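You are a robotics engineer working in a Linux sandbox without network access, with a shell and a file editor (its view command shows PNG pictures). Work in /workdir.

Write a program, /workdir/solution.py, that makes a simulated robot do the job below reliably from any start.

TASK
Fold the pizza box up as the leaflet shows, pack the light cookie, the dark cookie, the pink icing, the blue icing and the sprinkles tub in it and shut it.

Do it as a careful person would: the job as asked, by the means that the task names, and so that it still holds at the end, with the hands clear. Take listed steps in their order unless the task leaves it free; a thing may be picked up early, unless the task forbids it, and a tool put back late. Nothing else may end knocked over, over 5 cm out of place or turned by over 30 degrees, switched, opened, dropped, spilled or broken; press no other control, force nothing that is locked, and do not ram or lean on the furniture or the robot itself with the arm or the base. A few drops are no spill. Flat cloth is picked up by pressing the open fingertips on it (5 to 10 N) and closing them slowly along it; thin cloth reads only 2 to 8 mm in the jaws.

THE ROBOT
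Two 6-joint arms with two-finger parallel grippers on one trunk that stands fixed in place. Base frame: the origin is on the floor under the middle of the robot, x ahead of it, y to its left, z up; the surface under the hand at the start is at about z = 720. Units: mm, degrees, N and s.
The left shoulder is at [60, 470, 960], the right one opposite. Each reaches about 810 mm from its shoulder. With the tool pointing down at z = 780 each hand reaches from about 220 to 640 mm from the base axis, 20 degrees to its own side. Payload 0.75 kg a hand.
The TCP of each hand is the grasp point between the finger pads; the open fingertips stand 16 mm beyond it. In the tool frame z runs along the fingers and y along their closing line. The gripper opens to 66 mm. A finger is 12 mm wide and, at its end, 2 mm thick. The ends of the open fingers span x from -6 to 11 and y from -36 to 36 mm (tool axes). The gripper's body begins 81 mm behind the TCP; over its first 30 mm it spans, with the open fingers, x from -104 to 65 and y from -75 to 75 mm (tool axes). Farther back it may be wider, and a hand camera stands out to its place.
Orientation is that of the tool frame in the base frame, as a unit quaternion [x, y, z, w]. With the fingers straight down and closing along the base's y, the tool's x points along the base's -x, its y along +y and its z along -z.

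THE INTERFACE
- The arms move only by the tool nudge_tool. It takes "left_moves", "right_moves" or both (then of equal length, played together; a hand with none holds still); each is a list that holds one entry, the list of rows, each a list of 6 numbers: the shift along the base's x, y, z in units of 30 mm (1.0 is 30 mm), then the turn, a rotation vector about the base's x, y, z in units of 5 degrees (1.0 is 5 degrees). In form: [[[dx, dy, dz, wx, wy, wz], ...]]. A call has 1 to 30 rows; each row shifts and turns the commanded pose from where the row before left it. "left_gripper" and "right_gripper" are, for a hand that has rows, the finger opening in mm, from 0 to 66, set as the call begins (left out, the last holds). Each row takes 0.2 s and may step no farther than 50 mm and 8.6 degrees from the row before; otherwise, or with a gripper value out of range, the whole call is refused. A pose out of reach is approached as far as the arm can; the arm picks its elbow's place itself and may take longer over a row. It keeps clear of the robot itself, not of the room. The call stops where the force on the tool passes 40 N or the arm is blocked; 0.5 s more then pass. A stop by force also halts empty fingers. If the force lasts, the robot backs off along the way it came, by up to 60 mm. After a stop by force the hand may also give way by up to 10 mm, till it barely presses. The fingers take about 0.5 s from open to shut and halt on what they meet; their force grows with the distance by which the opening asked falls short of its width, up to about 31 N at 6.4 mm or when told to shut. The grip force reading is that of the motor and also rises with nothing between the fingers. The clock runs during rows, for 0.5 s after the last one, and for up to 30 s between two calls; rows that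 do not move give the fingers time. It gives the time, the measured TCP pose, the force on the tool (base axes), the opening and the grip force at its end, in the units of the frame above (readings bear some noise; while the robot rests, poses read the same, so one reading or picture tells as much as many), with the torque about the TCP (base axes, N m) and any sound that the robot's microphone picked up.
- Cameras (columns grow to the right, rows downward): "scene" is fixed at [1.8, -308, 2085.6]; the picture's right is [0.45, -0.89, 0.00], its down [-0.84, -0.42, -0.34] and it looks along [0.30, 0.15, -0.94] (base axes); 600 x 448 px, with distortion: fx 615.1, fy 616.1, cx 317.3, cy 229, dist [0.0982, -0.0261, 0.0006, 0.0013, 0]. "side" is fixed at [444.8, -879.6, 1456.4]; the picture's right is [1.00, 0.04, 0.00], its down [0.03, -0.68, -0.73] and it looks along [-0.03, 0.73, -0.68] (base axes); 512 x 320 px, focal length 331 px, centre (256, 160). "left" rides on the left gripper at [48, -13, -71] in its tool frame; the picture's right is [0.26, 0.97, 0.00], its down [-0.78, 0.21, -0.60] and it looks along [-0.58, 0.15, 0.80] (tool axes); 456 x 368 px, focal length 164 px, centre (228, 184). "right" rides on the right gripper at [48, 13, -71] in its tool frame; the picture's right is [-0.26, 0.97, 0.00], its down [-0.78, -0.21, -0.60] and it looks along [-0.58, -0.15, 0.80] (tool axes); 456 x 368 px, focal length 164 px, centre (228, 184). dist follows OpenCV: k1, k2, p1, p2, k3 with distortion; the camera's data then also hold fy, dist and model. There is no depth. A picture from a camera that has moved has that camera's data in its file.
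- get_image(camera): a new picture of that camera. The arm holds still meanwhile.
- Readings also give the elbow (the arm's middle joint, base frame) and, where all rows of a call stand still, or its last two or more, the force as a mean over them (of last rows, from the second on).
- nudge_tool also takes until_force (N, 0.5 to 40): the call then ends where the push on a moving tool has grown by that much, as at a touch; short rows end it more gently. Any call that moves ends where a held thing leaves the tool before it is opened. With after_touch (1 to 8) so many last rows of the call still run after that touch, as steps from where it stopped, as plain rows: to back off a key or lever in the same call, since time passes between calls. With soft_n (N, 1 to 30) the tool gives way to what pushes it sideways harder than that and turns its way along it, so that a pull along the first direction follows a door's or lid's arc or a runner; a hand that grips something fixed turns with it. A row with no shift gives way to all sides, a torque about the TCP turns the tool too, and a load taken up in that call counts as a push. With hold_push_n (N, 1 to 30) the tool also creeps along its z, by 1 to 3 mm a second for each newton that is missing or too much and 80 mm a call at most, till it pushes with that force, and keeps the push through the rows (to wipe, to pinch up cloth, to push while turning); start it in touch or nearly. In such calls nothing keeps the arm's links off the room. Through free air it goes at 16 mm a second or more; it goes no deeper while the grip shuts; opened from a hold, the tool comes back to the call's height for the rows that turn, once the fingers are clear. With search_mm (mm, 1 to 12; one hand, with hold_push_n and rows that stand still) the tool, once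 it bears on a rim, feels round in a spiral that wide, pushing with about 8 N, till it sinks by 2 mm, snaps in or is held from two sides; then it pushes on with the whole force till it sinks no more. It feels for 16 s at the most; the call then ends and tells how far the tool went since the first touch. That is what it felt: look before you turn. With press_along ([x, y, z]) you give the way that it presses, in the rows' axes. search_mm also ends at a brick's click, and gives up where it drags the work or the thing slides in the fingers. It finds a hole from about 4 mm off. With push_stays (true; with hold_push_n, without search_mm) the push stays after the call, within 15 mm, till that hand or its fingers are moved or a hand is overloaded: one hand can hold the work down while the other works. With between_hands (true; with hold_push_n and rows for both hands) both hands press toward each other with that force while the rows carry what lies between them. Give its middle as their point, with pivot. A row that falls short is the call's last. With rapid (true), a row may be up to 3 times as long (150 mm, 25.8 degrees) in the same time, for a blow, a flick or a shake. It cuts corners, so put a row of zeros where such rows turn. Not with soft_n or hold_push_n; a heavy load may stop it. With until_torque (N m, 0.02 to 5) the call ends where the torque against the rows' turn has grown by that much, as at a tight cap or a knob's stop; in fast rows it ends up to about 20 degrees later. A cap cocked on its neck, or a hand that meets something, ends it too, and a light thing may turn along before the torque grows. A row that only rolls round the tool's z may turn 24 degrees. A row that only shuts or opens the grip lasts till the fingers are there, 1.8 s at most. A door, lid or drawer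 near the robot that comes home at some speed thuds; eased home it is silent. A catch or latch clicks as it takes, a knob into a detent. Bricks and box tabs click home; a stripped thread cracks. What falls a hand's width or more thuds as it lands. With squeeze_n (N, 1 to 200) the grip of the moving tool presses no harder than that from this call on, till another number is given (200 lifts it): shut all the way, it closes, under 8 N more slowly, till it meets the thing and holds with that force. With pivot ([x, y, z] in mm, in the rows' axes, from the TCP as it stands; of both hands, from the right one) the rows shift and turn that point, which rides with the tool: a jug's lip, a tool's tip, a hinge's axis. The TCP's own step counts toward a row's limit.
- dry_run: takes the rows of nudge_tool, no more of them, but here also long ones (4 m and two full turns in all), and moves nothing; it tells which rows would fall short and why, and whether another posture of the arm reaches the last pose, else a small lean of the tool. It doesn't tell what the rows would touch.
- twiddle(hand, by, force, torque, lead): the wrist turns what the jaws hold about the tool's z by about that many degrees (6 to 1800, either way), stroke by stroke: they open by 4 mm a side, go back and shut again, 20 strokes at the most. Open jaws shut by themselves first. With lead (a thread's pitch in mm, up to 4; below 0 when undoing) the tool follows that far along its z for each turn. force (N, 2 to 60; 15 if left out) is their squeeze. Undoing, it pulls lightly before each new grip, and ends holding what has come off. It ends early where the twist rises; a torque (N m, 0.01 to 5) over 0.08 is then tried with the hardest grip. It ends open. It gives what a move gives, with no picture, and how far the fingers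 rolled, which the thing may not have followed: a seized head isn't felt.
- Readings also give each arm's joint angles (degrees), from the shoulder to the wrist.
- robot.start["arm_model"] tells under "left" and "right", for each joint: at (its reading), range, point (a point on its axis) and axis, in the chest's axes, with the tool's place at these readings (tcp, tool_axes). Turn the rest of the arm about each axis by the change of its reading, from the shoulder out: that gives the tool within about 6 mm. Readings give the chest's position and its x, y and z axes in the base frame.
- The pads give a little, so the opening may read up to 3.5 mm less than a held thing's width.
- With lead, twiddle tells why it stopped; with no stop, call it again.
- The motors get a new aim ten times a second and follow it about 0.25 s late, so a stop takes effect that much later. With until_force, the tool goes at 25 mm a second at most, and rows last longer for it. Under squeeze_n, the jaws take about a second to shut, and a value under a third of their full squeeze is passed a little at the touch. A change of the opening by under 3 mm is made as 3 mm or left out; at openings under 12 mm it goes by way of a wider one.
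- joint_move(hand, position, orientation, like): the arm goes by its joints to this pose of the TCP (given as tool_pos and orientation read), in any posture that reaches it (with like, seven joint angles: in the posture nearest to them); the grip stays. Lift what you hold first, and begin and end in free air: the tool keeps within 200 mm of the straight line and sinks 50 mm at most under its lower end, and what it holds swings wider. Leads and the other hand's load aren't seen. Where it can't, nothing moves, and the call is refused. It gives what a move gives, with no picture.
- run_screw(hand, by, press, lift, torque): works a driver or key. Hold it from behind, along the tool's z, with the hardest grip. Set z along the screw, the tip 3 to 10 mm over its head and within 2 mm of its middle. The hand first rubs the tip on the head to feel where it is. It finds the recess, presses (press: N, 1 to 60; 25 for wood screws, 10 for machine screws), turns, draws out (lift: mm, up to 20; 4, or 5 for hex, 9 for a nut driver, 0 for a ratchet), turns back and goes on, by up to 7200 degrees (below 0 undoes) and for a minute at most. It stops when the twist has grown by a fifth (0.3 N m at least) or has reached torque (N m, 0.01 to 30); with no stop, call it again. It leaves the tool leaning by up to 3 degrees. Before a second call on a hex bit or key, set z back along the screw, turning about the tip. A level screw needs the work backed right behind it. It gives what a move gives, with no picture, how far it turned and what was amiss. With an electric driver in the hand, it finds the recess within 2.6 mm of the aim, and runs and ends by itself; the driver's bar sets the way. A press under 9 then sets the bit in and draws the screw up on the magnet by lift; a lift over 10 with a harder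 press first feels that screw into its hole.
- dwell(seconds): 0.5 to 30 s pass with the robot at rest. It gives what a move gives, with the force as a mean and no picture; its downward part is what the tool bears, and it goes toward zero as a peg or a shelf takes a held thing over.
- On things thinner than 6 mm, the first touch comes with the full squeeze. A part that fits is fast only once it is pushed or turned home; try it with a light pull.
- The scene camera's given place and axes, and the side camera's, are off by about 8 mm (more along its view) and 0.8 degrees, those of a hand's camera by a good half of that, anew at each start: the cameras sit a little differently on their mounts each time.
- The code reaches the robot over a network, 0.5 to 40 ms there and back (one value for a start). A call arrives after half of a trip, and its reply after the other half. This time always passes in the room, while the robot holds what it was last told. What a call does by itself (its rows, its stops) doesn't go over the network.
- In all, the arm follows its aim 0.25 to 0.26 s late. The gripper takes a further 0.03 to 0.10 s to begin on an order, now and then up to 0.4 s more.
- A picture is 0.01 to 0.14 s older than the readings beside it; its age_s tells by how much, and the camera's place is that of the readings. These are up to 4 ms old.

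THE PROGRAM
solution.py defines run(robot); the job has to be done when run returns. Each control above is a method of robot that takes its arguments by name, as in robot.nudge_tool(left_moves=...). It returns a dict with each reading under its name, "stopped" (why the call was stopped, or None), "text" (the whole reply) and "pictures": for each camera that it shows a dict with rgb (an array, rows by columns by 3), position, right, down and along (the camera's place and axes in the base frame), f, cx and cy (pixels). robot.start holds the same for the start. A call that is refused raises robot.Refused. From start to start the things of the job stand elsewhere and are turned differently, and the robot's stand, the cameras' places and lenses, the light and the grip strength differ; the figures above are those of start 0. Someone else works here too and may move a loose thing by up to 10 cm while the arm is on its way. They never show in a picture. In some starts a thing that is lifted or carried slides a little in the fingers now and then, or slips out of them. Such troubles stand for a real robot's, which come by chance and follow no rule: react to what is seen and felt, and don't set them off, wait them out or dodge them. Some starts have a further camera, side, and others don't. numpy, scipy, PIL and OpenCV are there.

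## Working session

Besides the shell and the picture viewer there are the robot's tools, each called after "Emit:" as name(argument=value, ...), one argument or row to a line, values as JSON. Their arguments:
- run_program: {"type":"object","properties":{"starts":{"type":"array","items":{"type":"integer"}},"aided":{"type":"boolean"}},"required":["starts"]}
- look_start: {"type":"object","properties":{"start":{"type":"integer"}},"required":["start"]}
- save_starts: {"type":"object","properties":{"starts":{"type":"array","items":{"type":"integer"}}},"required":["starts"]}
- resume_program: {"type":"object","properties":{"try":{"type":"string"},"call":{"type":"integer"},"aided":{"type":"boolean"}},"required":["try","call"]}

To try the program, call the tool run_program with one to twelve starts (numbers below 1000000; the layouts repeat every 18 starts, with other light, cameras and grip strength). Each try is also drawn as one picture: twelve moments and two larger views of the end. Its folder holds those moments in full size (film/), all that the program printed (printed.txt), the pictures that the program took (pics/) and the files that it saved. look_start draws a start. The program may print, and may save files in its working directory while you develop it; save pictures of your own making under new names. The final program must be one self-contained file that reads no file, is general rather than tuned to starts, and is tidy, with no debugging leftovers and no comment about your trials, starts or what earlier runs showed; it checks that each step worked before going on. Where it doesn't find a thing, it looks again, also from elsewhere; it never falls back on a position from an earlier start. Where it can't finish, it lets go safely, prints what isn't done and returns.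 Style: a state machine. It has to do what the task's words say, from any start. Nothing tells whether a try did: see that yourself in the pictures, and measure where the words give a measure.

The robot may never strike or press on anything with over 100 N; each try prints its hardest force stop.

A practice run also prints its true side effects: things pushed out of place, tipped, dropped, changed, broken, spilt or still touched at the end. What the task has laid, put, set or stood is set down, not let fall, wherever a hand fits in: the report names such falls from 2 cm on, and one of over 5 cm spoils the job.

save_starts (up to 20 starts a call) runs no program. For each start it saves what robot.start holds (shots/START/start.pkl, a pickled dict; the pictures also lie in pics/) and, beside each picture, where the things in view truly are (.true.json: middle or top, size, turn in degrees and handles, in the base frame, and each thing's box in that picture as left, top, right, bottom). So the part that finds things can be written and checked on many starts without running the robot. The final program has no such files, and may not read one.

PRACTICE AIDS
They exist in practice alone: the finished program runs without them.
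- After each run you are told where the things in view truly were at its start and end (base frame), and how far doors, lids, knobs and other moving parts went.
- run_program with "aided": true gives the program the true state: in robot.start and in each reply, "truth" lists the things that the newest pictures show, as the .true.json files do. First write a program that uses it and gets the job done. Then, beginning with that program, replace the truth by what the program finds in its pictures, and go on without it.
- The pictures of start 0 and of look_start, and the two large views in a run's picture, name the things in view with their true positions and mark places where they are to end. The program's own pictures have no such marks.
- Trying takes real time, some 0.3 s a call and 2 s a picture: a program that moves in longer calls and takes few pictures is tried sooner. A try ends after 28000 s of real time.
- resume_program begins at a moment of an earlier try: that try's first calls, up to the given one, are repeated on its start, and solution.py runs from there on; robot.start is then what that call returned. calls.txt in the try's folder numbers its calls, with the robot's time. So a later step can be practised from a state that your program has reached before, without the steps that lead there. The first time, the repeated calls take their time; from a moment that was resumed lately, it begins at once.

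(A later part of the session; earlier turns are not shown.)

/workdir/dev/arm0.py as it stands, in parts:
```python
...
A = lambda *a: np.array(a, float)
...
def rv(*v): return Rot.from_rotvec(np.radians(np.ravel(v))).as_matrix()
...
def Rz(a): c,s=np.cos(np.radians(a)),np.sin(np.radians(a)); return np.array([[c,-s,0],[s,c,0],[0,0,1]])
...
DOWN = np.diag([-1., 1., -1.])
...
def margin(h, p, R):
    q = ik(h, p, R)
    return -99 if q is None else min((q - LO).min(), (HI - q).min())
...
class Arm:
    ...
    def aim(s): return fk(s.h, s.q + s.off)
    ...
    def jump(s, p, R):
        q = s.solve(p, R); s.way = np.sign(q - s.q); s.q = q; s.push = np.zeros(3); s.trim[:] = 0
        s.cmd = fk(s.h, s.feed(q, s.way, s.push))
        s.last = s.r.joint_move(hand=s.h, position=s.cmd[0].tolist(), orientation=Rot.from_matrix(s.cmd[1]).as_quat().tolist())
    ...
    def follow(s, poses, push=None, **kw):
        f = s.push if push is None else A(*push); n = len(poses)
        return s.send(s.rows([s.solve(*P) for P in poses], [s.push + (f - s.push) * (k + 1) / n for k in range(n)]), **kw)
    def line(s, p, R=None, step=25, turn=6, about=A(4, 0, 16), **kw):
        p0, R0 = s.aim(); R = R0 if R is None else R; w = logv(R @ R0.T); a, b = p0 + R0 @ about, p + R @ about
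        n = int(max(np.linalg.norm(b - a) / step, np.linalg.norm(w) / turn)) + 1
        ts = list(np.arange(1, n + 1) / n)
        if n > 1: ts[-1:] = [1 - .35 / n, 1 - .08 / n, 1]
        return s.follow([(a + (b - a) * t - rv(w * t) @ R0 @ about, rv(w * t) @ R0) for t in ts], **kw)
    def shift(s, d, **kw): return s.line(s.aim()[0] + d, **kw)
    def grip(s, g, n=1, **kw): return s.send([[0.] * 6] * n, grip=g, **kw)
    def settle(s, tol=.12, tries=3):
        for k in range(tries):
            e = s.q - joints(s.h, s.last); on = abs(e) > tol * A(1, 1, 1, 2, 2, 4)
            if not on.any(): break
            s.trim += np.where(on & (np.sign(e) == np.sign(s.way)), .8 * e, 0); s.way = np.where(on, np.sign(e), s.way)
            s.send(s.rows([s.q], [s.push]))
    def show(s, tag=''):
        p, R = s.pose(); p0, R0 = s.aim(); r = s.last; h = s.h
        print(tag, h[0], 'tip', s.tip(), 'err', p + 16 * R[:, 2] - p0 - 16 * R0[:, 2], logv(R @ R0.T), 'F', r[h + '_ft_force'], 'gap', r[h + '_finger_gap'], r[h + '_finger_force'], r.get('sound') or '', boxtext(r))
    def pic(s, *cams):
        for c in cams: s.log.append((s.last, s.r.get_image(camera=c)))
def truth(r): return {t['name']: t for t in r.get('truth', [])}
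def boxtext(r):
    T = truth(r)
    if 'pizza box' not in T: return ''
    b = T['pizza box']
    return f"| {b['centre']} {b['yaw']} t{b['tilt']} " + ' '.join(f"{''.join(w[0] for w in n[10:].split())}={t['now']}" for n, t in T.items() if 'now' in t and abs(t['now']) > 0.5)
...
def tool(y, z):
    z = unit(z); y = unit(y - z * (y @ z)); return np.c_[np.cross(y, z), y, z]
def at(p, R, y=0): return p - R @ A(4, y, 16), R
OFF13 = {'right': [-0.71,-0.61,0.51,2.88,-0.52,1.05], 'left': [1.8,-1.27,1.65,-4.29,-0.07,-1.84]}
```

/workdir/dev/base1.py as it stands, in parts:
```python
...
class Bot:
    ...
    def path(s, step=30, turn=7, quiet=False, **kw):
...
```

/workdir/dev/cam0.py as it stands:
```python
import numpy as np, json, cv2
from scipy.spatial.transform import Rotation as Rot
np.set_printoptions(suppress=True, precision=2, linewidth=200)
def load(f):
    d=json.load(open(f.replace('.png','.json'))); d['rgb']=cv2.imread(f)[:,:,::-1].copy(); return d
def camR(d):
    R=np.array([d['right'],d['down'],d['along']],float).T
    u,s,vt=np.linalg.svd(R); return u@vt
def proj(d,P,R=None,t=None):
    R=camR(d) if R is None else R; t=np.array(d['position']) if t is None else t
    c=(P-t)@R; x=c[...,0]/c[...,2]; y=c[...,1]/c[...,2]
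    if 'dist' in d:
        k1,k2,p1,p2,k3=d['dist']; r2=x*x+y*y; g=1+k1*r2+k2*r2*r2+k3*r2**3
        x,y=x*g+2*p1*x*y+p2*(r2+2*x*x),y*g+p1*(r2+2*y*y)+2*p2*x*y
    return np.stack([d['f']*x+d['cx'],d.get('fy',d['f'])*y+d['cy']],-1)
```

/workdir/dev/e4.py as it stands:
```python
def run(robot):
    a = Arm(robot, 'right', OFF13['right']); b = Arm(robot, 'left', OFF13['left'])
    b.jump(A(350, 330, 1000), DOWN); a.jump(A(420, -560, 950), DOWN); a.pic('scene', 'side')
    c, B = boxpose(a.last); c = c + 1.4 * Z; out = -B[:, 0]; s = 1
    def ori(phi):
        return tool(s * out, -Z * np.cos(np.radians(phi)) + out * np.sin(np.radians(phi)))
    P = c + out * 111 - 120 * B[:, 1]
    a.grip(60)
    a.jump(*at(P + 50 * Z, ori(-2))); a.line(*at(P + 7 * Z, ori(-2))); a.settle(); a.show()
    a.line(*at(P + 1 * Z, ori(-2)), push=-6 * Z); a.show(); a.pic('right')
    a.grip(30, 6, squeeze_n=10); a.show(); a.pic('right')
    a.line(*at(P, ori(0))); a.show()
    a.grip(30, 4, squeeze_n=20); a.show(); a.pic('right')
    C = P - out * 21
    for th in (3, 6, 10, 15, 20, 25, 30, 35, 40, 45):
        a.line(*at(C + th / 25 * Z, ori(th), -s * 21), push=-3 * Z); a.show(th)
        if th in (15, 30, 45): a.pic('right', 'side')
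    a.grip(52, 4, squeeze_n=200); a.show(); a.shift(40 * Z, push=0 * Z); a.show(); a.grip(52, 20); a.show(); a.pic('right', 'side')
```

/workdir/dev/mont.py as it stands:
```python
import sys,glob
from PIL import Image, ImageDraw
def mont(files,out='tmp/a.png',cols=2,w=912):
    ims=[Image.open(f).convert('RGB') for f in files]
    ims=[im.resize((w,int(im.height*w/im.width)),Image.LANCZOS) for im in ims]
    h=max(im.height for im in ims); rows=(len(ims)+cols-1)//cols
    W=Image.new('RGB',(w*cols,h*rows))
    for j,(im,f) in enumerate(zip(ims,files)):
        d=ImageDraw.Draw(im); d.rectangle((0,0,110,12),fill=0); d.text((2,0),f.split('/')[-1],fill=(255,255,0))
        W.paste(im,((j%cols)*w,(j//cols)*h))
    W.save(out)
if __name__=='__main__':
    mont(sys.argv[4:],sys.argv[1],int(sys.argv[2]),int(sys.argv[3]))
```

Emit:
run_program(
  starts=[13],
  aided=true,
)

```text
start 13: the program crashed; ended at 11 s after 10 calls; force stops 0; side effects: kit box front is still touched; picture: runs/011_start13/film.png
truly, at the start (base frame, mm): pizza box middle [358.0, -161.0, 721.0], turned -180.0 degrees; light cookie middle [331.0, 256.0, 732.0], turned -92.0 degrees; pizza box inside top [358.0, -163.0, 723.0], turned -180.0 degrees; dark cookie middle [341.0, 179.0, 732.0], turned -72.0 degrees; pink icing middle [418.0, 253.0, 735.0], turned -92.0 degrees; blue icing middle [426.0, 176.0, 735.0], turned -92.0 degrees; sprinkles tub middle [500.0, 212.0, 735.0], turned -92.0 degrees; pizza box right front ear middle [242.0, -39.0, 721.0], turned to -0.0 degrees (shut 90.0, open 0.0); pizza box front wall middle [358.0, -40.0, 721.0], turned to -0.0 degrees (shut 90.0, open 0.0); pizza box wall top middle [358.0, -13.0, 721.0], turned to -0.0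 degrees (shut 90.0, open 0.0); pizza box inner wall middle [358.0, 14.0, 721.0], turned to 0.0 degrees (shut 90.0, open 0.0); pizza box right side middle [243.0, -162.0, 721.0], turned to 0.0 degrees (shut 90.0, open 0.0); teal party tray middle [412.0, 215.0, 725.0], turned -92.0 degrees; pizza box left front ear middle [473.0, -38.0, 721.0], turned to -0.0 degrees (shut 90.0, open 0.0); pizza box left side middle [474.0, -161.0, 721.0], turned to 0.0 degrees (shut 90.0, open 0.0); pizza box right back ear middle [243.0, -282.0, 721.0], turned to 0.0 degrees (shut 90.0, open 0.0)
truly, at the end (base frame, mm): pizza box middle [358.0, -161.0, 721.0], turned -180.0 degrees; light cookie middle [331.0, 256.0, 732.0], turned -92.0 degrees; pizza box inside top [358.0, -163.0, 723.0], turned -180.0 degrees; dark cookie middle [341.0, 179.0, 732.0], turned -72.0 degrees; pink icing middle [418.0, 253.0, 735.0], turned -92.0 degrees; blue icing middle [426.0, 176.0, 735.0], turned -92.0 degrees; sprinkles tub middle [500.0, 212.0, 735.0], turned -92.0 degrees; pizza box left front ear middle [473.0, -38.0, 721.0], turned to -0.0 degrees (shut 90.0, open 0.0); pizza box front wall middle [358.0, -40.0, 721.0], turned to -0.0 degrees (shut 90.0, open 0.0); pizza box left side middle [474.0, -161.0, 721.0], turned to 0.0 degrees (shut 90.0, open 0.0); pizza box wall top middle [358.0, -13.0, 721.0], turned to -0.0 degrees (shut 90.0, open 0.0); pizza box inner wall middle [358.0, 14.0, 721.0], turned to 0.0 degrees (shut 90.0, open 0.0); pizza box right front ear middle [242.0, -39.0, 721.0], turned to -0.0 degrees (shut 90.0, open 0.0); pizza box left back ear middle [474.0, -281.0, 721.0], turned to 0.0 degrees (shut 90.0, open 0.0); pizza box right side middle [243.0, -162.0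, 721.0], turned to 0.0 degrees (shut 90.0, open 0.0); pizza box back wall middle [359.0, -282.0, 721.0], turned to -0.0 degrees (shut 90.0, open 0.0)
truly, parts that move: pizza box right front ear turns from 90 (shut) to 0 (open) degrees: -0 at the start, -0 to -0 on the way, -0 at the end; pizza box front wall turns from 90 (shut) to 0 (open) degrees: -0 at the start, -0 to -0 on the way, -0 at the end; pizza box wall top turns from 90 (shut) to 0 (open) degrees: -0 at the start, -0 to -0 on the way, -0 at the end; pizza box inner wall turns from 90 (shut) to 0 (open) degrees: 0 at the start, 0 to 0 on the way, 0 at the end; pizza box right side turns from 90 (shut) to 0 (open) degrees: 0 at the start, 0 to 0 on the way, 0 at the end; pizza box left front ear turns from 90 (shut) to 0 (open) degrees: -0 at the start, -0 to -0 on the way, -0 at the end; pizza box left side turns from 90 (shut) to 0 (open) degrees: 0 at the start, 0 to 0 on the way, 0 at the end; pizza box right back ear turns from 90 (shut) to 0 (open) degrees: 0 at the start, 0 to 0 on the way, 0 at the end
 r tip [467.1 -45.8 723.2] err [-1.9 -4.8 -5.1] [-0.8  0.4  0.2] F [-15.4, -15.6, 3.9] gap 60.0 0.0  | [358.0, -161.0, 721.0] -180.0 t0 
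Traceback (most recent call last):
  File "solution.py", line 125, in run
    a.line(*at(P + 1 * Z, ori(-2)), push=-6 * Z); a.show(); a.pic('right')
    ~~~~~~^^^^^^^^^^^^^^^^^^^^^^^^^^^^^^^^^^^^^^
  File "solution.py", line 90, in line
    return s.follow([(a + (b - a) * t - rv(w * t) @ R0 @ about, rv(w * t) @ R0) for t in ts], **kw)
           ~~~~~~~~^^^^^^^^^^^^^^^^^^^^^^^^^^^^^^^^^^^^^^^^^^^^^^^^^^^^^^^^^^^^^^^^^^^^^^^^^^^^^^^^
  File "solution.py", line 84, in follow
    return s.send(s.rows([s.solve(*P) for P in poses], [s.push + (f - s.push) * (k + 1) / n for k in range(n)]), **kw)
                          ~~~~~~~^^^^
  File "solution.py", line 59, in solve
    assert margin(s.h, p, R) > -3, (p, ik(s.h, p, R))
           ^^^^^^^^^^^^^^^^^^^^^^
AssertionError: (array([469.6, -45. , 738.4]), array([ 45.6,  70.4,  32.5,   1.5,  78.6, 135.3]))
```

```bash
cd /workdir; D=$(ls -d runs/* | tail -1); cat $D/printed.txt | cut -c1-200;  python3 dev/mont.py tmp/a.png 3 600 $(ls $D/pics/*right.png | tail -n +2| head -12) $(ls $D/pics/*side.png | tail -n 2)
```

```text
 r tip [467.1 -45.8 723.2] err [-1.9 -4.8 -5.1] [-0.8  0.4  0.2] F [-15.4, -15.6, 3.9] gap 60.0 0.0  | [358.0, -161.0, 721.0] -180.0 t0 
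Traceback (most recent call last):
  File "solution.py", line 125, in run
    a.line(*at(P + 1 * Z, ori(-2)), push=-6 * Z); a.show(); a.pic('right')
    ~~~~~~^^^^^^^^^^^^^^^^^^^^^^^^^^^^^^^^^^^^^^
  File "solution.py", line 90, in line
    return s.follow([(a + (b - a) * t - rv(w * t) @ R0 @ about, rv(w * t) @ R0) for t in ts], **kw)
           ~~~~~~~~^^^^^^^^^^^^^^^^^^^^^^^^^^^^^^^^^^^^^^^^^^^^^^^^^^^^^^^^^^^^^^^^^^^^^^^^^^^^^^^^
  File "solution.py", line 84, in follow
    return s.send(s.rows([s.solve(*P) for P in poses], [s.push + (f - s.push) * (k + 1) / n for k in range(n)]), **kw)
                          ~~~~~~~^^^^
  File "solution.py", line 59, in solve
    assert margin(s.h, p, R) > -3, (p, ik(s.h, p, R))
           ^^^^^^^^^^^^^^^^^^^^^^
AssertionError: (array([469.6, -45. , 738.4]), array([ 45.6,  70.4,  32.5,   1.5,  78.6, 135.3]))
```

View /workdir/tmp/a.png

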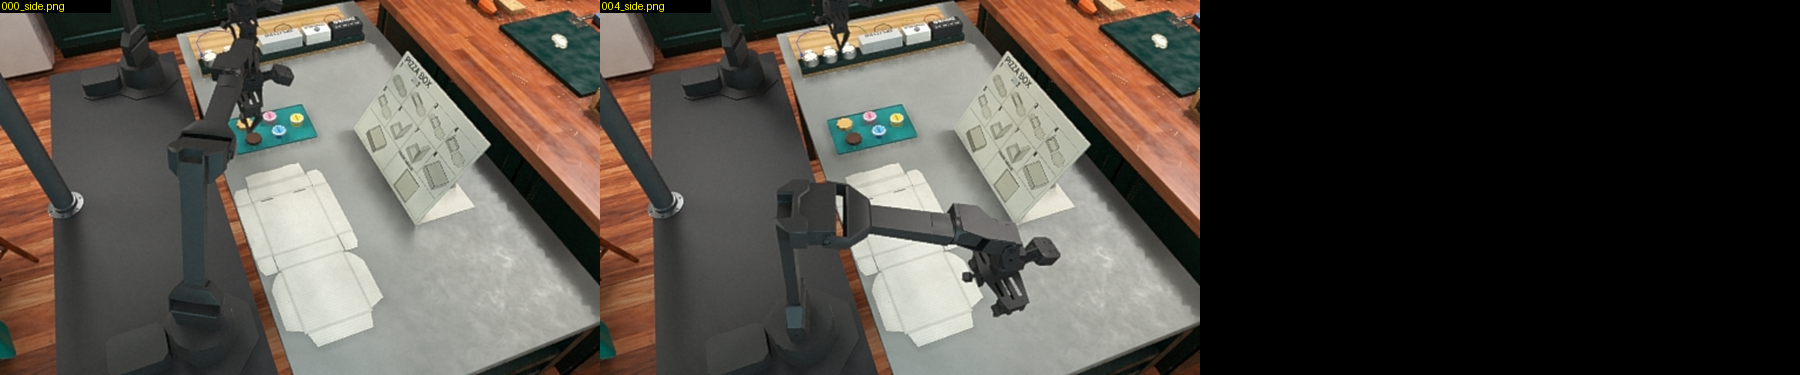

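```bash
cd /workdir; sed -i 's/- 120 \* B\[:, 1\]/+ 116 * B[:, 1]/' dev/e4.py; cat dev/arm0.py dev/e4.py > solution.py
```

```text
(no output)
```

Emit:
run_program(
  starts=[13],
  aided=true,
)

```text
start 13: the program ran to its end; ended at 34 s after 35 calls; force stops 0; side effects: none; picture: runs/012_start13/film.png
truly, at the start (base frame, mm): pizza box middle [358.0, -161.0, 721.0], turned -180.0 degrees; light cookie middle [331.0, 256.0, 732.0], turned -92.0 degrees; pizza box inside top [358.0, -163.0, 723.0], turned -180.0 degrees; dark cookie middle [341.0, 179.0, 732.0], turned -72.0 degrees; pink icing middle [418.0, 253.0, 735.0], turned -92.0 degrees; blue icing middle [426.0, 176.0, 735.0], turned -92.0 degrees; sprinkles tub middle [500.0, 212.0, 735.0], turned -92.0 degrees; pizza box right front ear middle [242.0, -39.0, 721.0], turned to -0.0 degrees (shut 90.0, open 0.0); pizza box front wall middle [358.0, -40.0, 721.0], turned to -0.0 degrees (shut 90.0, open 0.0); pizza box wall top middle [358.0, -13.0, 721.0], turned to -0.0 degrees (shut 90.0, open 0.0); pizza box inner wall middle [358.0, 14.0, 721.0], turned to 0.0 degrees (shut 90.0, open 0.0); pizza box right side middle [243.0, -162.0, 721.0], turned to 0.0 degrees (shut 90.0, open 0.0); teal party tray middle [412.0, 215.0, 725.0], turned -92.0 degrees; pizza box left front ear middle [473.0, -38.0, 721.0], turned to -0.0 degrees (shut 90.0, open 0.0); pizza box left side middle [474.0, -161.0, 721.0], turned to 0.0 degrees (shut 90.0, open 0.0); pizza box right back ear middle [243.0, -282.0, 721.0], turned to 0.0 degrees (shut 90.0, open 0.0)
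truly, at the end (base frame, mm): pizza box middle [352.0, -162.0, 722.0], turned -178.0 degrees; light cookie middle [331.0, 256.0, 732.0], turned -92.0 degrees; pizza box inside top [353.0, -163.0, 723.0], turned -178.0 degrees; dark cookie middle [341.0, 179.0, 732.0], turned -72.0 degrees; pink icing middle [418.0, 253.0, 735.0], turned -92.0 degrees; blue icing middle [426.0, 176.0, 735.0], turned -92.0 degrees; sprinkles tub middle [500.0, 212.0, 735.0], turned -92.0 degrees; pizza box left back ear middle [472.0, -278.0, 726.0], turned to 1.0 degrees (shut 90.0, open 0.0); pizza box back wall middle [357.0, -282.0, 722.0], turned to -0.2 degrees (shut 90.0, open 0.0); pizza box left lid wing middle [467.0, -397.0, 722.0], turned to 0.2 degrees (shut 90.0, open 0.0); pizza box left side middle [468.0, -158.0, 725.0], turned to 8.7 degrees (shut 90.0, open 0.0); pizza box lid middle [361.0, -398.0, 721.0], turned to 0.1 degrees (shut 90.0, open 0.0); pizza box right back ear middle [241.0, -286.0, 722.0], turned to 0.0 degrees (shut 90.0, open 0.0); pizza box left front ear middle [463.0, -35.0, 725.0], turned to -0.1 degrees (shut 90.0, open 0.0); pizza box right lid wing middle [255.0, -405.0, 722.0], turned to 0.3 degrees (shut 90.0, open 0.0); pizza box lid flap middle [365.0, -509.0, 722.0], turned to 0.0 degrees (shut 90.0, open 0.0)
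truly, parts that move: pizza box right front ear turns from 90 (shut) to 0 (open) degrees: -0 at the start, -0 to -0 on the way, -0 at the end; pizza box front wall turns from 90 (shut) to 0 (open) degrees: -0 at the start, -0 to -0 on the way, -0 at the end; pizza box wall top turns from 90 (shut) to 0 (open) degrees: -0 at the start, -0 to -0 on the way, -0 at the end; pizza box inner wall turns from 90 (shut) to 0 (open) degrees: 0 at the start, 0 to 0 on the way, 0 at the end; pizza box right side turns from 90 (shut) to 0 (open) degrees: 0 at the start, 0 to 0 on the way, 0 at the end; pizza box left front ear turns from 90 (shut) to 0 (open) degrees: -0 at the start, -0.1 to -0 on the way, -0.1 at the end; pizza box left side turns from 90 (shut) to 0 (open) degrees: 0 at the start, 0 to 22.8 on the way, 8.7 at the end; pizza box right back ear turns from 90 (shut) to 0 (open) degrees: 0 at the start, 0 to 0 on the way, 0 at the end
0.0 t0 lbe=-0.8 ls=13.6
20 r tip [ 468.3 -277.8  730.2] err [ 0.5 -0.8  0.8] [ 0.1  0.1 -0.3] F [11.2, 6.5, -5.1] gap 41.5 18.9  | [354.0, -161.0, 722.0] 180.0 t0 lbe=-1.0 ls=17.6
25 r tip [ 467.9 -277.2  731.7] err [ 0.8 -0.2  0.4] [ 0.4  0.1 -0.6] F [10.6, 6.3, -6.5] gap 41.5 18.5  | [356.0, -160.0, 722.0] 179.0 t0 lbe=-1.2 ls=21.9
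STOP _force: [10.9, 5.9, -8.9]
right_moment: [-0.25, 0.26, -0.33]
right_finger_gap: 41.5
right_finger_force: 18.0
right_joint angles: [31.9, 32.7, 0.0, 116.2, -60.4, 16.2, 174.3]
right_elbow: [240.1, -358.0, 1179.9]
right hand out of reach, approached as far as the arm can: row 1 (row 1: joint 6 at its end (1 is at the shou
30 r tip [ 467.5 -277.   732. ] err [ 1.3 -0.  -1.1] [ 0.1  4.  -0.3] F [10.9, 5.9, -8.9] gap 41.5 18.0  | [356.0, -160.0, 722.0] 179.0 t0 lbe=-1.0 ls=22.8
STOP _force: [10.9, 6.3, -8.1]
right_moment: [-0.25, 0.26, -0.3]
right_finger_gap: 41.5
right_finger_force: 18.7
right_joint angles: [31.9, 32.7, 0.0, 116.2, -60.5, 16.2, 174.4]
right_elbow: [240.1, -358.0, 1179.9]
right hand out of reach, approached as far as the arm can: row 1 (row 1: joint 6 at its end (1 is at the shoul
35 r tip [ 467.1 -277.   732.1] err [ 1.8 -0.1 -2.8] [ 0.1  9.  -0.3] F [10.9, 6.3, -8.1] gap 41.5 18.7  | [355.0, -160.0, 722.0] 179.0 t0 lbe=-1.0 ls=22.8
STOP t_force: [6.9, 4.0, -8.8]
right_moment: [-0.22, 0.16, -0.13]
right_finger_gap: 41.5
right_finger_force: 18.5
right_joint angles: [31.9, 32.7, 0.0, 116.2, -60.2, 16.2, 174.0]
right_elbow: [240.1, -358.0, 1179.9]
right hand out of reach, approached as far as the arm can: row 1 (row 1: joint 6 at its end (1 is at the shou
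40 r tip [ 466.8 -277.1  732.1] err [ 2.7 -0.1 -4.4] [ 0.1 14.  -0.3] F [6.9, 4.0, -8.8] gap 41.5 18.5  | [355.0, -160.0, 722.0] 179.0 t0 lbe=-1.0 ls=22.7
STOP stopped in row 1 (right hand): the held thing left the tool; the commanded pose is now the measured one
45 r tip [ 466.8 -276.   732.4] err [-0.  0. -0.] [0. 0. 0.] F [-1.2, -1.7, -0.5] gap 30.0 0.0  | [358.0, -161.0, 723.0] -179.0 t1 bw=-2.1 ls=10.0 l=1.2
 r tip [ 469.3 -275.9  734.6] err [2.5 0.2 2.2] [-0.1 -0.4  0.2] F [1.2, 1.0, 2.7] gap 51.8 0.0  | [349.0, -162.0, 722.0] -179.0 t0 lbe=1.4 bw=-1.2 ls=9.9 l=0.9
 r tip [ 469.4 -274.8  778. ] err [2.6 1.2 5.6] [ 0.1 -0.5  0.5] F [5.4, 2.9, -8.9] gap 51.8 0.1  | [352.0, -162.0, 722.0] -178.0 t0 lbe=1.0 ls=8.7
 r tip [ 469.8 -274.7  779.1] err [3.  1.4 6.7] [ 0.1 -0.6  0.4] F [4.1, 0.5, -8.5] gap 51.8 0.0  | [352.0, -162.0, 722.0] -178.0 t0 lbe=1.0 ls=8.7
```

```bash
cd /workdir; D=$(ls -d runs/* | tail -1); cat $D/printed.txt | cut -c1-200;  python3 dev/mont.py tmp/a.png 3 600 $(ls $D/pics/*right.png | tail -n +2| head -12) $(ls $D/pics/*side.png | tail -n 2)
```

```text
 r tip [ 468.1 -276.3  728.1] err [-0.9  0.7 -0.3] [0.  0.2 0.1] F [-8.4, -4.2, 5.5] gap 60.0 0.1  | [358.0, -161.0, 721.0] -180.0 t0 
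 r tip [ 468.  -276.6  724.3] err [-0.9  0.4  1.9] [-0.1  0.1  0.4] F [-15.8, -8.6, 13.6] gap 60.7 2.3  | [358.0, -161.0, 721.0] -180.0 t0 
 r tip [ 472.9 -275.2  725. ] err [4.  1.8 2.6] [ 0.5 -0.7  0.2] F [1.6, -1.1, 9.6] gap 46.3 8.7  | [358.0, -161.0, 722.0] -179.0 t0 ls=1.1
 r tip [ 470.7 -277.1  723.9] err [ 1.7 -0.1  2.5] [ 0.1 -0.4  0. ] F [8.0, 3.0, -0.6] gap 42.0 7.7  | [355.0, -161.0, 722.0] 180.0 t0 ls=1.0
 r tip [ 470.6 -277.1  724. ] err [ 1.6 -0.1  2.6] [ 0.1 -0.6  0. ] F [14.8, 6.6, 0.1] gap 41.5 18.6  | [355.0, -161.0, 721.0] 180.0 t0 ls=1.2
3 r tip [ 470.4 -277.4  724.8] err [ 1.4 -0.4  2.2] [ 0.  -0.2 -0.1] F [15.0, 6.2, -0.1] gap 41.5 18.4  | [355.0, -161.0, 721.0] 180.0 t0 ls=3.7
6 r tip [ 470.1 -277.3  726. ] err [ 1.2 -0.3  2.1] [ 0.  -0.2  0. ] F [14.4, 6.0, 0.4] gap 41.5 19.3  | [355.0, -161.0, 721.0] 180.0 t0 ls=6.4
10 r tip [ 469.9 -277.4  726.8] err [ 1.2 -0.4  1.3] [-0.   0.2 -0.1] F [13.8, 6.7, -6.1] gap 41.5 18.7  | [354.0, -161.0, 721.0] 180.0 t0 lbe=-0.6 ls=9.1
15 r tip [ 469.  -277.4  728.3] err [ 0.7 -0.4  0.9] [-0.2  0.1 -0.1] F [13.4, 5.8, -5.0] gap 41.5 18.1  | [354.0, -161.0, 722.0] 180.0 t0 lbe=-0.8 ls=13.6
20 r tip [ 468.3 -277.8  730.2] err [ 0.5 -0.8  0.8] [ 0.1  0.1 -0.3] F [11.2, 6.5, -5.1] gap 41.5 18.9  | [354.0, -161.0, 722.0] 180.0 t0 lbe=-1.0 ls=17.6
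25 r tip [ 467.9 -277.2  731.7] err [ 0.8 -0.2  0.4] [ 0.4  0.1 -0.6] F [10.6, 6.3, -6.5] gap 41.5 18.5  | [356.0, -160.0, 722.0] 179.0 t0 lbe=-1.2 ls=21.9
STOP _force: [10.9, 5.9, -8.9]
right_moment: [-0.25, 0.26, -0.33]
right_finger_gap: 41.5
right_finger_force: 18.0
right_joint angles: [31.9, 32.7, 0.0, 116.2, -60.4, 16.2, 174.3]
right_elbow: [240.1, -358.0, 1179.9]
right hand out of reach, approached as far as the arm can: row 1 (row 1: joint 6 at its end (1 is at the shou
30 r tip [ 467.5 -277.   732. ] err [ 1.3 -0.  -1.1] [ 0.1  4.  -0.3] F [10.9, 5.9, -8.9] gap 41.5 18.0  | [356.0, -160.0, 722.0] 179.0 t0 lbe=-1.0 ls=22.8
STOP _force: [10.9, 6.3, -8.1]
right_moment: [-0.25, 0.26, -0.3]
right_finger_gap: 41.5
right_finger_force: 18.7
right_joint angles: [31.9, 32.7, 0.0, 116.2, -60.5, 16.2, 174.4]
right_elbow: [240.1, -358.0, 1179.9]
right hand out of reach, approached as far as the arm can: row 1 (row 1: joint 6 at its end (1 is at the shoul
35 r tip [ 467.1 -277.   732.1] err [ 1.8 -0.1 -2.8] [ 0.1  9.  -0.3] F [10.9, 6.3, -8.1] gap 41.5 18.7  | [355.0, -160.0, 722.0] 179.0 t0 lbe=-1.0 ls=22.8
STOP t_force: [6.9, 4.0, -8.8]
right_moment: [-0.22, 0.16, -0.13]
right_finger_gap: 41.5
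right_finger_force: 18.5
right_joint angles: [31.9, 32.7, 0.0, 116.2, -60.2, 16.2, 174.0]
right_elbow: [240.1, -358.0, 1179.9]
right hand out of reach, approached as far as the arm can: row 1 (row 1: joint 6 at its end (1 is at the shou
40 r tip [ 466.8 -277.1  732.1] err [ 2.7 -0.1 -4.4] [ 0.1 14.  -0.3] F [6.9, 4.0, -8.8] gap 41.5 18.5  | [355.0, -160.0, 722.0] 179.0 t0 lbe=-1.0 ls=22.7
STOP stopped in row 1 (right hand): the held thing left the tool; the commanded pose is now the measured one
45 r tip [ 466.8 -276.   732.4] err [-0.  0. -0.] [0. 0. 0.] F [-1.2, -1.7, -0.5] gap 30.0 0.0  | [358.0, -161.0, 723.0] -179.0 t1 bw=-2.1 ls=10.0 l=1.2
 r tip [ 469.3 -275.9  734.6] err [2.5 0.2 2.2] [-0.1 -0.4  0.2] F [1.2, 1.0, 2.7] gap 51.8 0.0  | [349.0, -162.0, 722.0] -179.0 t0 lbe=1.4 bw=-1.2 ls=9.9 l=0.9
 r tip [ 469.4 -274.8  778. ] err [2.6 1.2 5.6] [ 0.1 -0.5  0.5] F [5.4, 2.9, -8.9] gap 51.8 0.1  | [352.0, -162.0, 722.0] -178.0 t0 lbe=1.0 ls=8.7
 r tip [ 469.8 -274.7  779.1] err [3.  1.4 6.7] [ 0.1 -0.6  0.4] F [4.1, 0.5, -8.5] gap 51.8 0.0  | [352.0, -162.0, 722.0] -178.0 t0 lbe=1.0 ls=8.7
```

View /workdir/tmp/a.png

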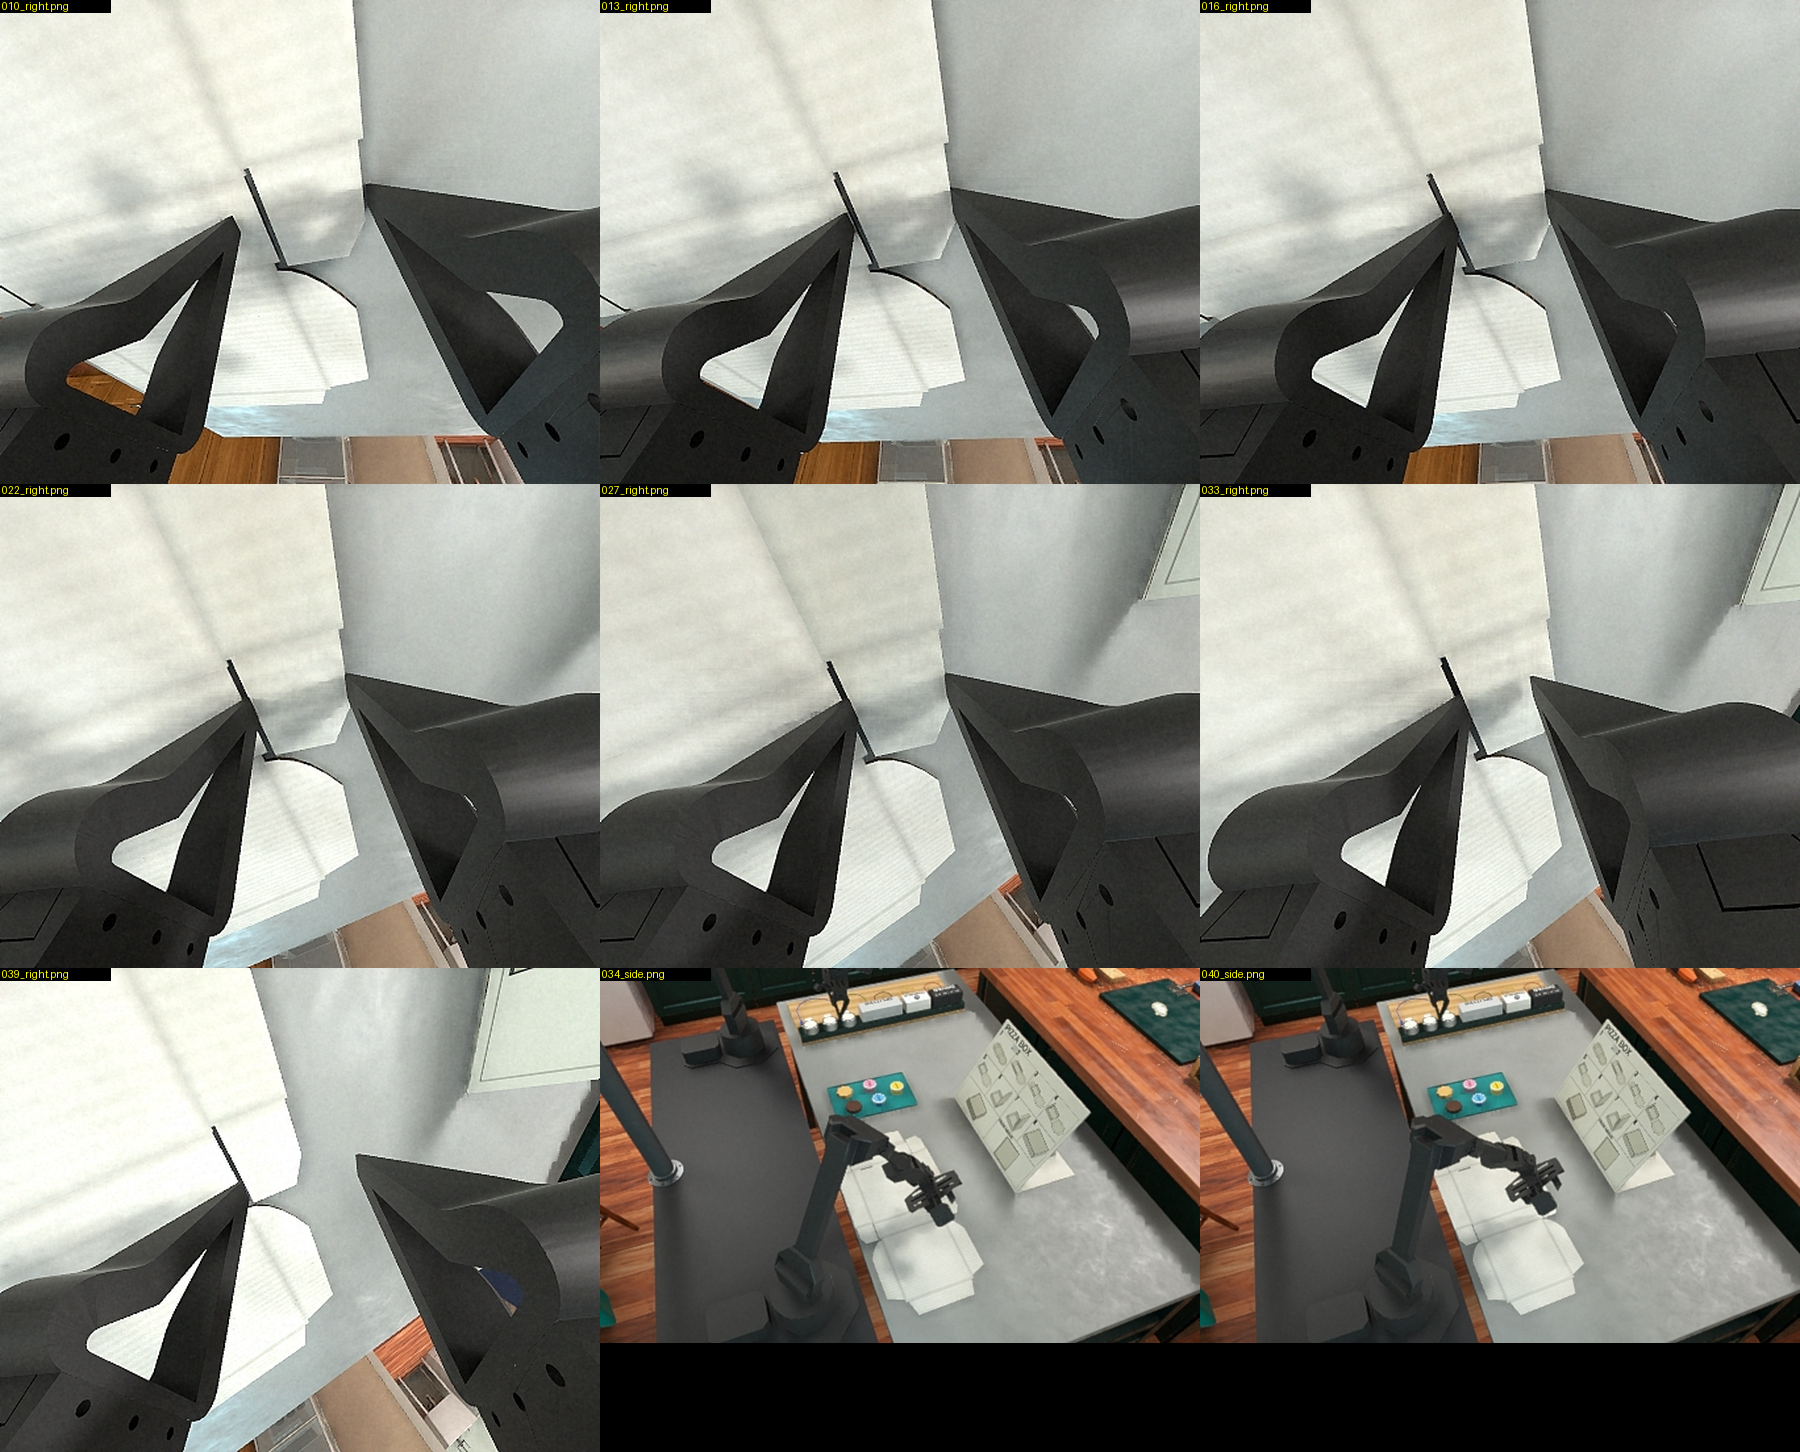

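```bash
cd /workdir; cat > tmp/top2.py <<'E'
import sys; sys.path.insert(0,'dev')
from fit0 import *
ims=[]
xs=np.arange(1000,0,-4.); ys=np.arange(600,-1100,-4.)
P=np.stack(np.broadcast_arrays(xs[:,None],ys[None,:],720.),-1)
for st in range(18):
    out=np.zeros(P.shape,np.uint8)
    for cam in ('side','scene'):
        d=load(f'shots/{st}/pics/000_{cam}.png'); u=(proj(d,P)-.5).astype(np.float32)
        im=cv2.remap(d['rgb'][:,:,::-1],u[...,0],u[...,1],cv2.INTER_LINEAR)
        ok=(u[...,0]>0)&(u[...,1]>0)&(u[...,0]<d['rgb'].shape[1]-1)&(u[...,1]<d['rgb'].shape[0]-1)
        if cam=='scene': ok&=(im.max(2)>70)|(out.max(2)==0)
        out[ok]=im[ok]
    for x in (250,590): cv2.line(out,(0,(1000-x)//4),(500,(1000-x)//4),(0,255,255),1)
    for y in (0,-400,-800): cv2.line(out,((600-y)//4,0),((600-y)//4,300),(0,255,0),1)
    cv2.putText(out,str(st),(3,15),0,.6,(0,0,255),2); ims.append(out)
ims+=[ims[0]*0]*2
cv2.imwrite('tmp/a.png',np.vstack([np.hstack(ims[k:k+4]) for k in range(0,20,4)]))
E
python3 tmp/top2.py
```

```text
(no output)
```

View /workdir/tmp/a.png

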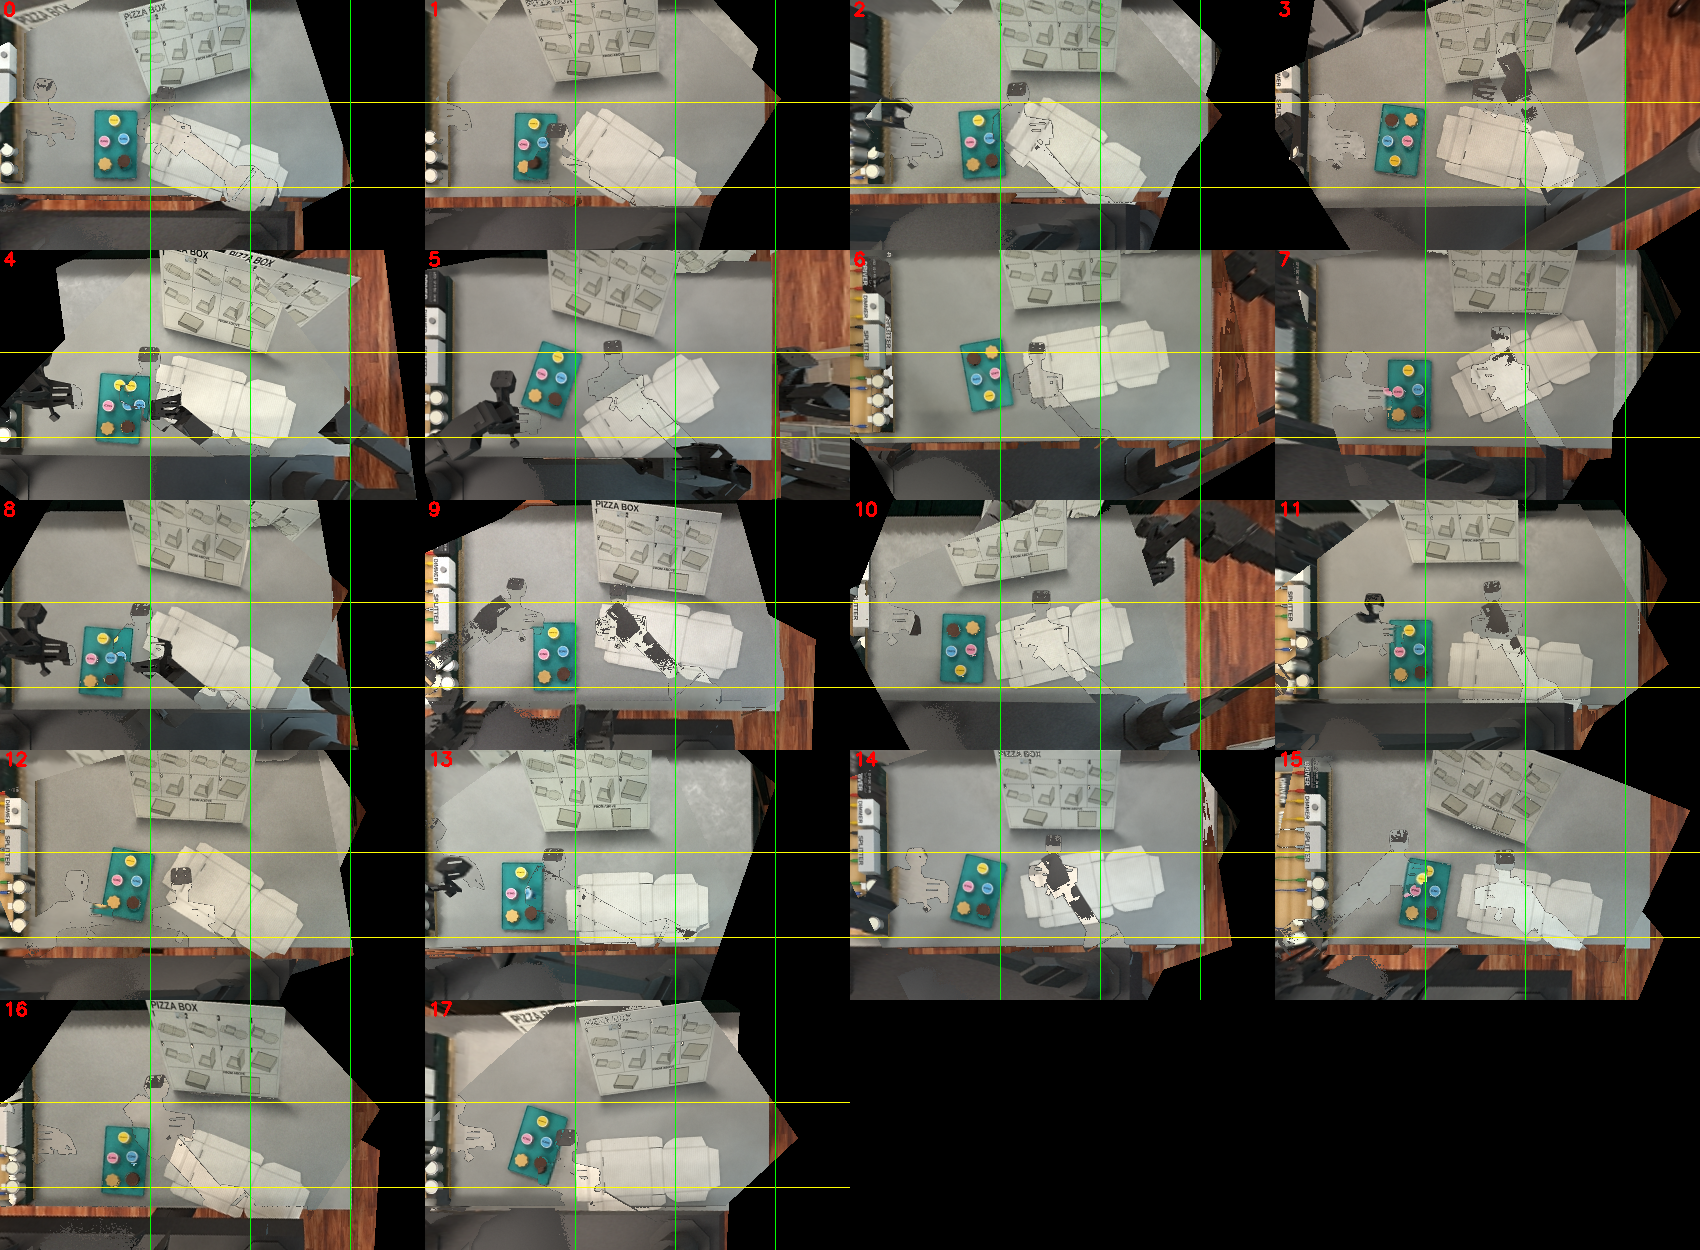

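```bash
cd /workdir; cat > dev/prim0.py <<'E'
def cs(a): return np.cos(np.radians(a)), np.sin(np.radians(a))
class Hinge:
    """o: point on the axis, u: direction of the unfolded flap, n: direction it folds toward."""
    def __init__(s, o, u, n): s.o, s.u, s.n = o, u, n; s.e = np.cross(u, n)
    def pt(s, a, h): return s.o + a * s.u + h * s.n
    def ray(s, th): c, sn = cs(th); return c * s.u + sn * s.n
    def hand(s, p, lean, side=0, flip=1):
        """lean > 0: the hand's body leans inward."""
        R = tool(flip * s.ray(lean), -s.ray(90 + lean))
        return at(p, rv(s.ray(lean) * side) @ R)
def best(h, plan, options):
    sc = [(min(min(margin(h, *P) for P in plan(*o)), 22) - 1e-2 * k, k) for k, o in enumerate(options)]
    m, k = max(sc); print('   option', options[k], round(m, 1)); return options[k]
class Job:
    def __init__(s, robot):
        s.a = Arm(robot, 'right', OFF13['right']); s.b = Arm(robot, 'left', OFF13['left']); s.dz = 1.4; s.T = {}
    def look(s):
        s.a.pic('scene', 'side'); s.T.update(truth(s.a.log[-2][1])); s.T.update(truth(s.a.log[-1][1]))
        T = truth(s.a.log[-2][1]) | truth(s.a.log[-1][1])
        m = {'right side': (91.5, 0), 'left side': (-91.5, 0), 'front wall': (0, -96.5), 'back wall': (0, 96.5)}
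        pa = [(0, 0)] + [v for k, v in m.items() if 'pizza box ' + k in T]; pb = [T['pizza box']['centre'][:2]] + [T['pizza box ' + k]['pivot'][:2] for k in m if 'pizza box ' + k in T]
        pa, pb = np.array(pa), np.array(pb); H = (pa - pa.mean(0)).T @ (pb - pb.mean(0))
        s.yaw = np.degrees(np.arctan2(H[0, 1] - H[1, 0], H[0, 0] + H[1, 1])) % 360; s.B = Rz(s.yaw)
        s.c = np.r_[pb.mean(0) - s.B[:2, :2] @ pa.mean(0), 720 + s.dz]
        print('LOOK', s.c, round(s.yaw, 1), boxtext(s.a.log[-1][1]))
    def ang(s, n): return s.T['pizza box ' + n]['now']
    def P(s, *v): return s.c + s.B @ A(*v)
    def goto(s, P, up=70, arm=None):
        a = arm or s.a
        a.jump(P[0] + up * Z, P[1])
    def side(s, sg, y): return Hinge(s.P(sg * 91.5, y, 1.5), sg * s.B[:, 0], Z)
    def pinch(s, H, flip):
        a = s.a; a.grip(58, squeeze_n=200)
        s.goto(H.hand(H.pt(21, 0), -2, 0, flip)); a.line(*H.hand(H.pt(21, 6), -2, 0, flip)); a.settle(); a.show('over ear')
        a.line(*H.hand(H.pt(21, -.5), -2, 0, flip), push=-6 * Z)
        a.grip(30, 5, squeeze_n=10); a.show('pinch')
        a.line(*H.hand(H.pt(23, -1.5), 0, 0, flip))
        a.grip(0, 3, squeeze_n=22); a.show('pinched')
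    def carry(s, c, yaw):
        a = s.a; p, R = a.aim(); c0, y0 = s.c.copy(), s.yaw; c = np.r_[c, c0[2]]
        n = int(max(np.linalg.norm(c - c0) / 15, abs(yaw - y0) / 3)) + 2
        a.follow([(c0 + (c - c0) * t + Rz((yaw - y0) * t) @ (p - c0), Rz((yaw - y0) * t) @ R) for t in np.arange(1, n + 1) / n], push=0 * Z)
        s.c, s.yaw, s.B = c, yaw, Rz(yaw); a.show('carried')
    def fetch(s, c, yaw):
        a = s.a; s.look()
        def plan(sg, flip):
            H = s.side(sg, 116); p, R = H.hand(H.pt(22, 0), 0, 0, flip); D = Rz(yaw - s.yaw)
            return [(p, R), (np.r_[c, s.c[2]] + D @ (p - s.c), D @ R)] + ([(A(0, 0, 0), R)] if p[0] < 270 else [])
        sg, flip = best('right', plan, [(-1, 1), (-1, -1), (1, 1), (1, -1)])
        s.pinch(s.side(sg, 116), flip); a.shift(1 * Z, push=0 * Z); s.carry(c, yaw)
        a.grip(47, 3, squeeze_n=200); a.shift(60 * Z)
    def raise_side(s, sg):
        a = s.a; s.look(); ths = np.arange(0, 49, 3)
        def plan(y, flip):
            H = s.side(sg, y); return [H.hand(H.o + 23 * H.ray(t) - 1.5 * H.ray(90 + t) + t / 20 * Z, t, 0, flip) for t in ths]
        y, flip = best('right', plan, [(y, f) for y in (-118, 116) for f in (1, -1)])
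        s.pinch(s.side(sg, y), flip)
        a.follow(plan(y, flip)[1:], push=-2 * Z); a.show('turned'); a.pic('right', 'side')
        a.grip(48, 3, squeeze_n=200); a.show('open'); a.shift(-40 * a.aim()[1][:, 2], push=0 * Z); a.shift(40 * Z); a.show()
    def stand_side(s, sg, over):
        a = s.a; s.look(); th = s.ang('right side' if sg > 0 else 'left side'); H = s.side(sg, 0); l0 = -20
        tip0 = H.pt(48 * cs(th)[0] + 3, 4) - 30 * H.ray(l0)
        O = tip0 - (tip0 - H.o) @ Z / cs(l0)[0] * H.ray(90 + l0); d = np.linalg.norm(tip0 - O); print('   slide', O - H.o, d)
        def plan(side, flip): return [H.hand(O + d * H.ray(90 + t), t, side, flip) for t in np.linspace(l0, over, 11)]
        side, flip = best('right', plan, [(b, f) for b in (0, 12, -12, 22, -22) for f in (1, -1)])
        Ps = plan(side, flip); a.grip(60, squeeze_n=200)
        s.goto(Ps[0]); a.line(*Ps[0]); a.show('astride'); a.pic('right')
        a.grip(0, 5); a.show('shut')
        for P in Ps[1:]: a.line(*P); a.show()
        a.pic('right', 'side')
        a.grip(50, 3); a.show('open'); a.line(*H.hand(O + 20 * Z, 0, side, flip)); a.shift(70 * Z); a.show()
E
cat > dev/e5.py <<'E'
def run(robot):
    j = Job(robot); j.b.jump(A(350, 330, 1000), DOWN); j.a.jump(A(420, -620, 950), DOWN)
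    j.fetch((410, -320), 168)
    for sg in (-1, 1):
        j.raise_side(sg); j.stand_side(sg, 20)
    j.look()
E
cat dev/arm0.py dev/prim0.py dev/e5.py > solution.py
cat > dev/v.sh <<'E'
#!/bin/bash
# usage: v.sh cam cols width n
cd /workdir; D=$(ls -d runs/* | tail -1)
python3 dev/mont.py tmp/a.png $2 $3 $(ls $D/pics/*.png | grep -E "$1" | tail -n $4)
E
cat > dev/p.sh <<'E'
#!/bin/bash
cd /workdir; D=$(ls -d runs/* | tail -1); echo $D; sed -E 's/ F \[[^]]*\]//; s/  +/ /g' $D/printed.txt | cut -c1-220 | tail -n ${1:-200}
E
chmod +x dev/*.sh
```

```text
(no output)
```

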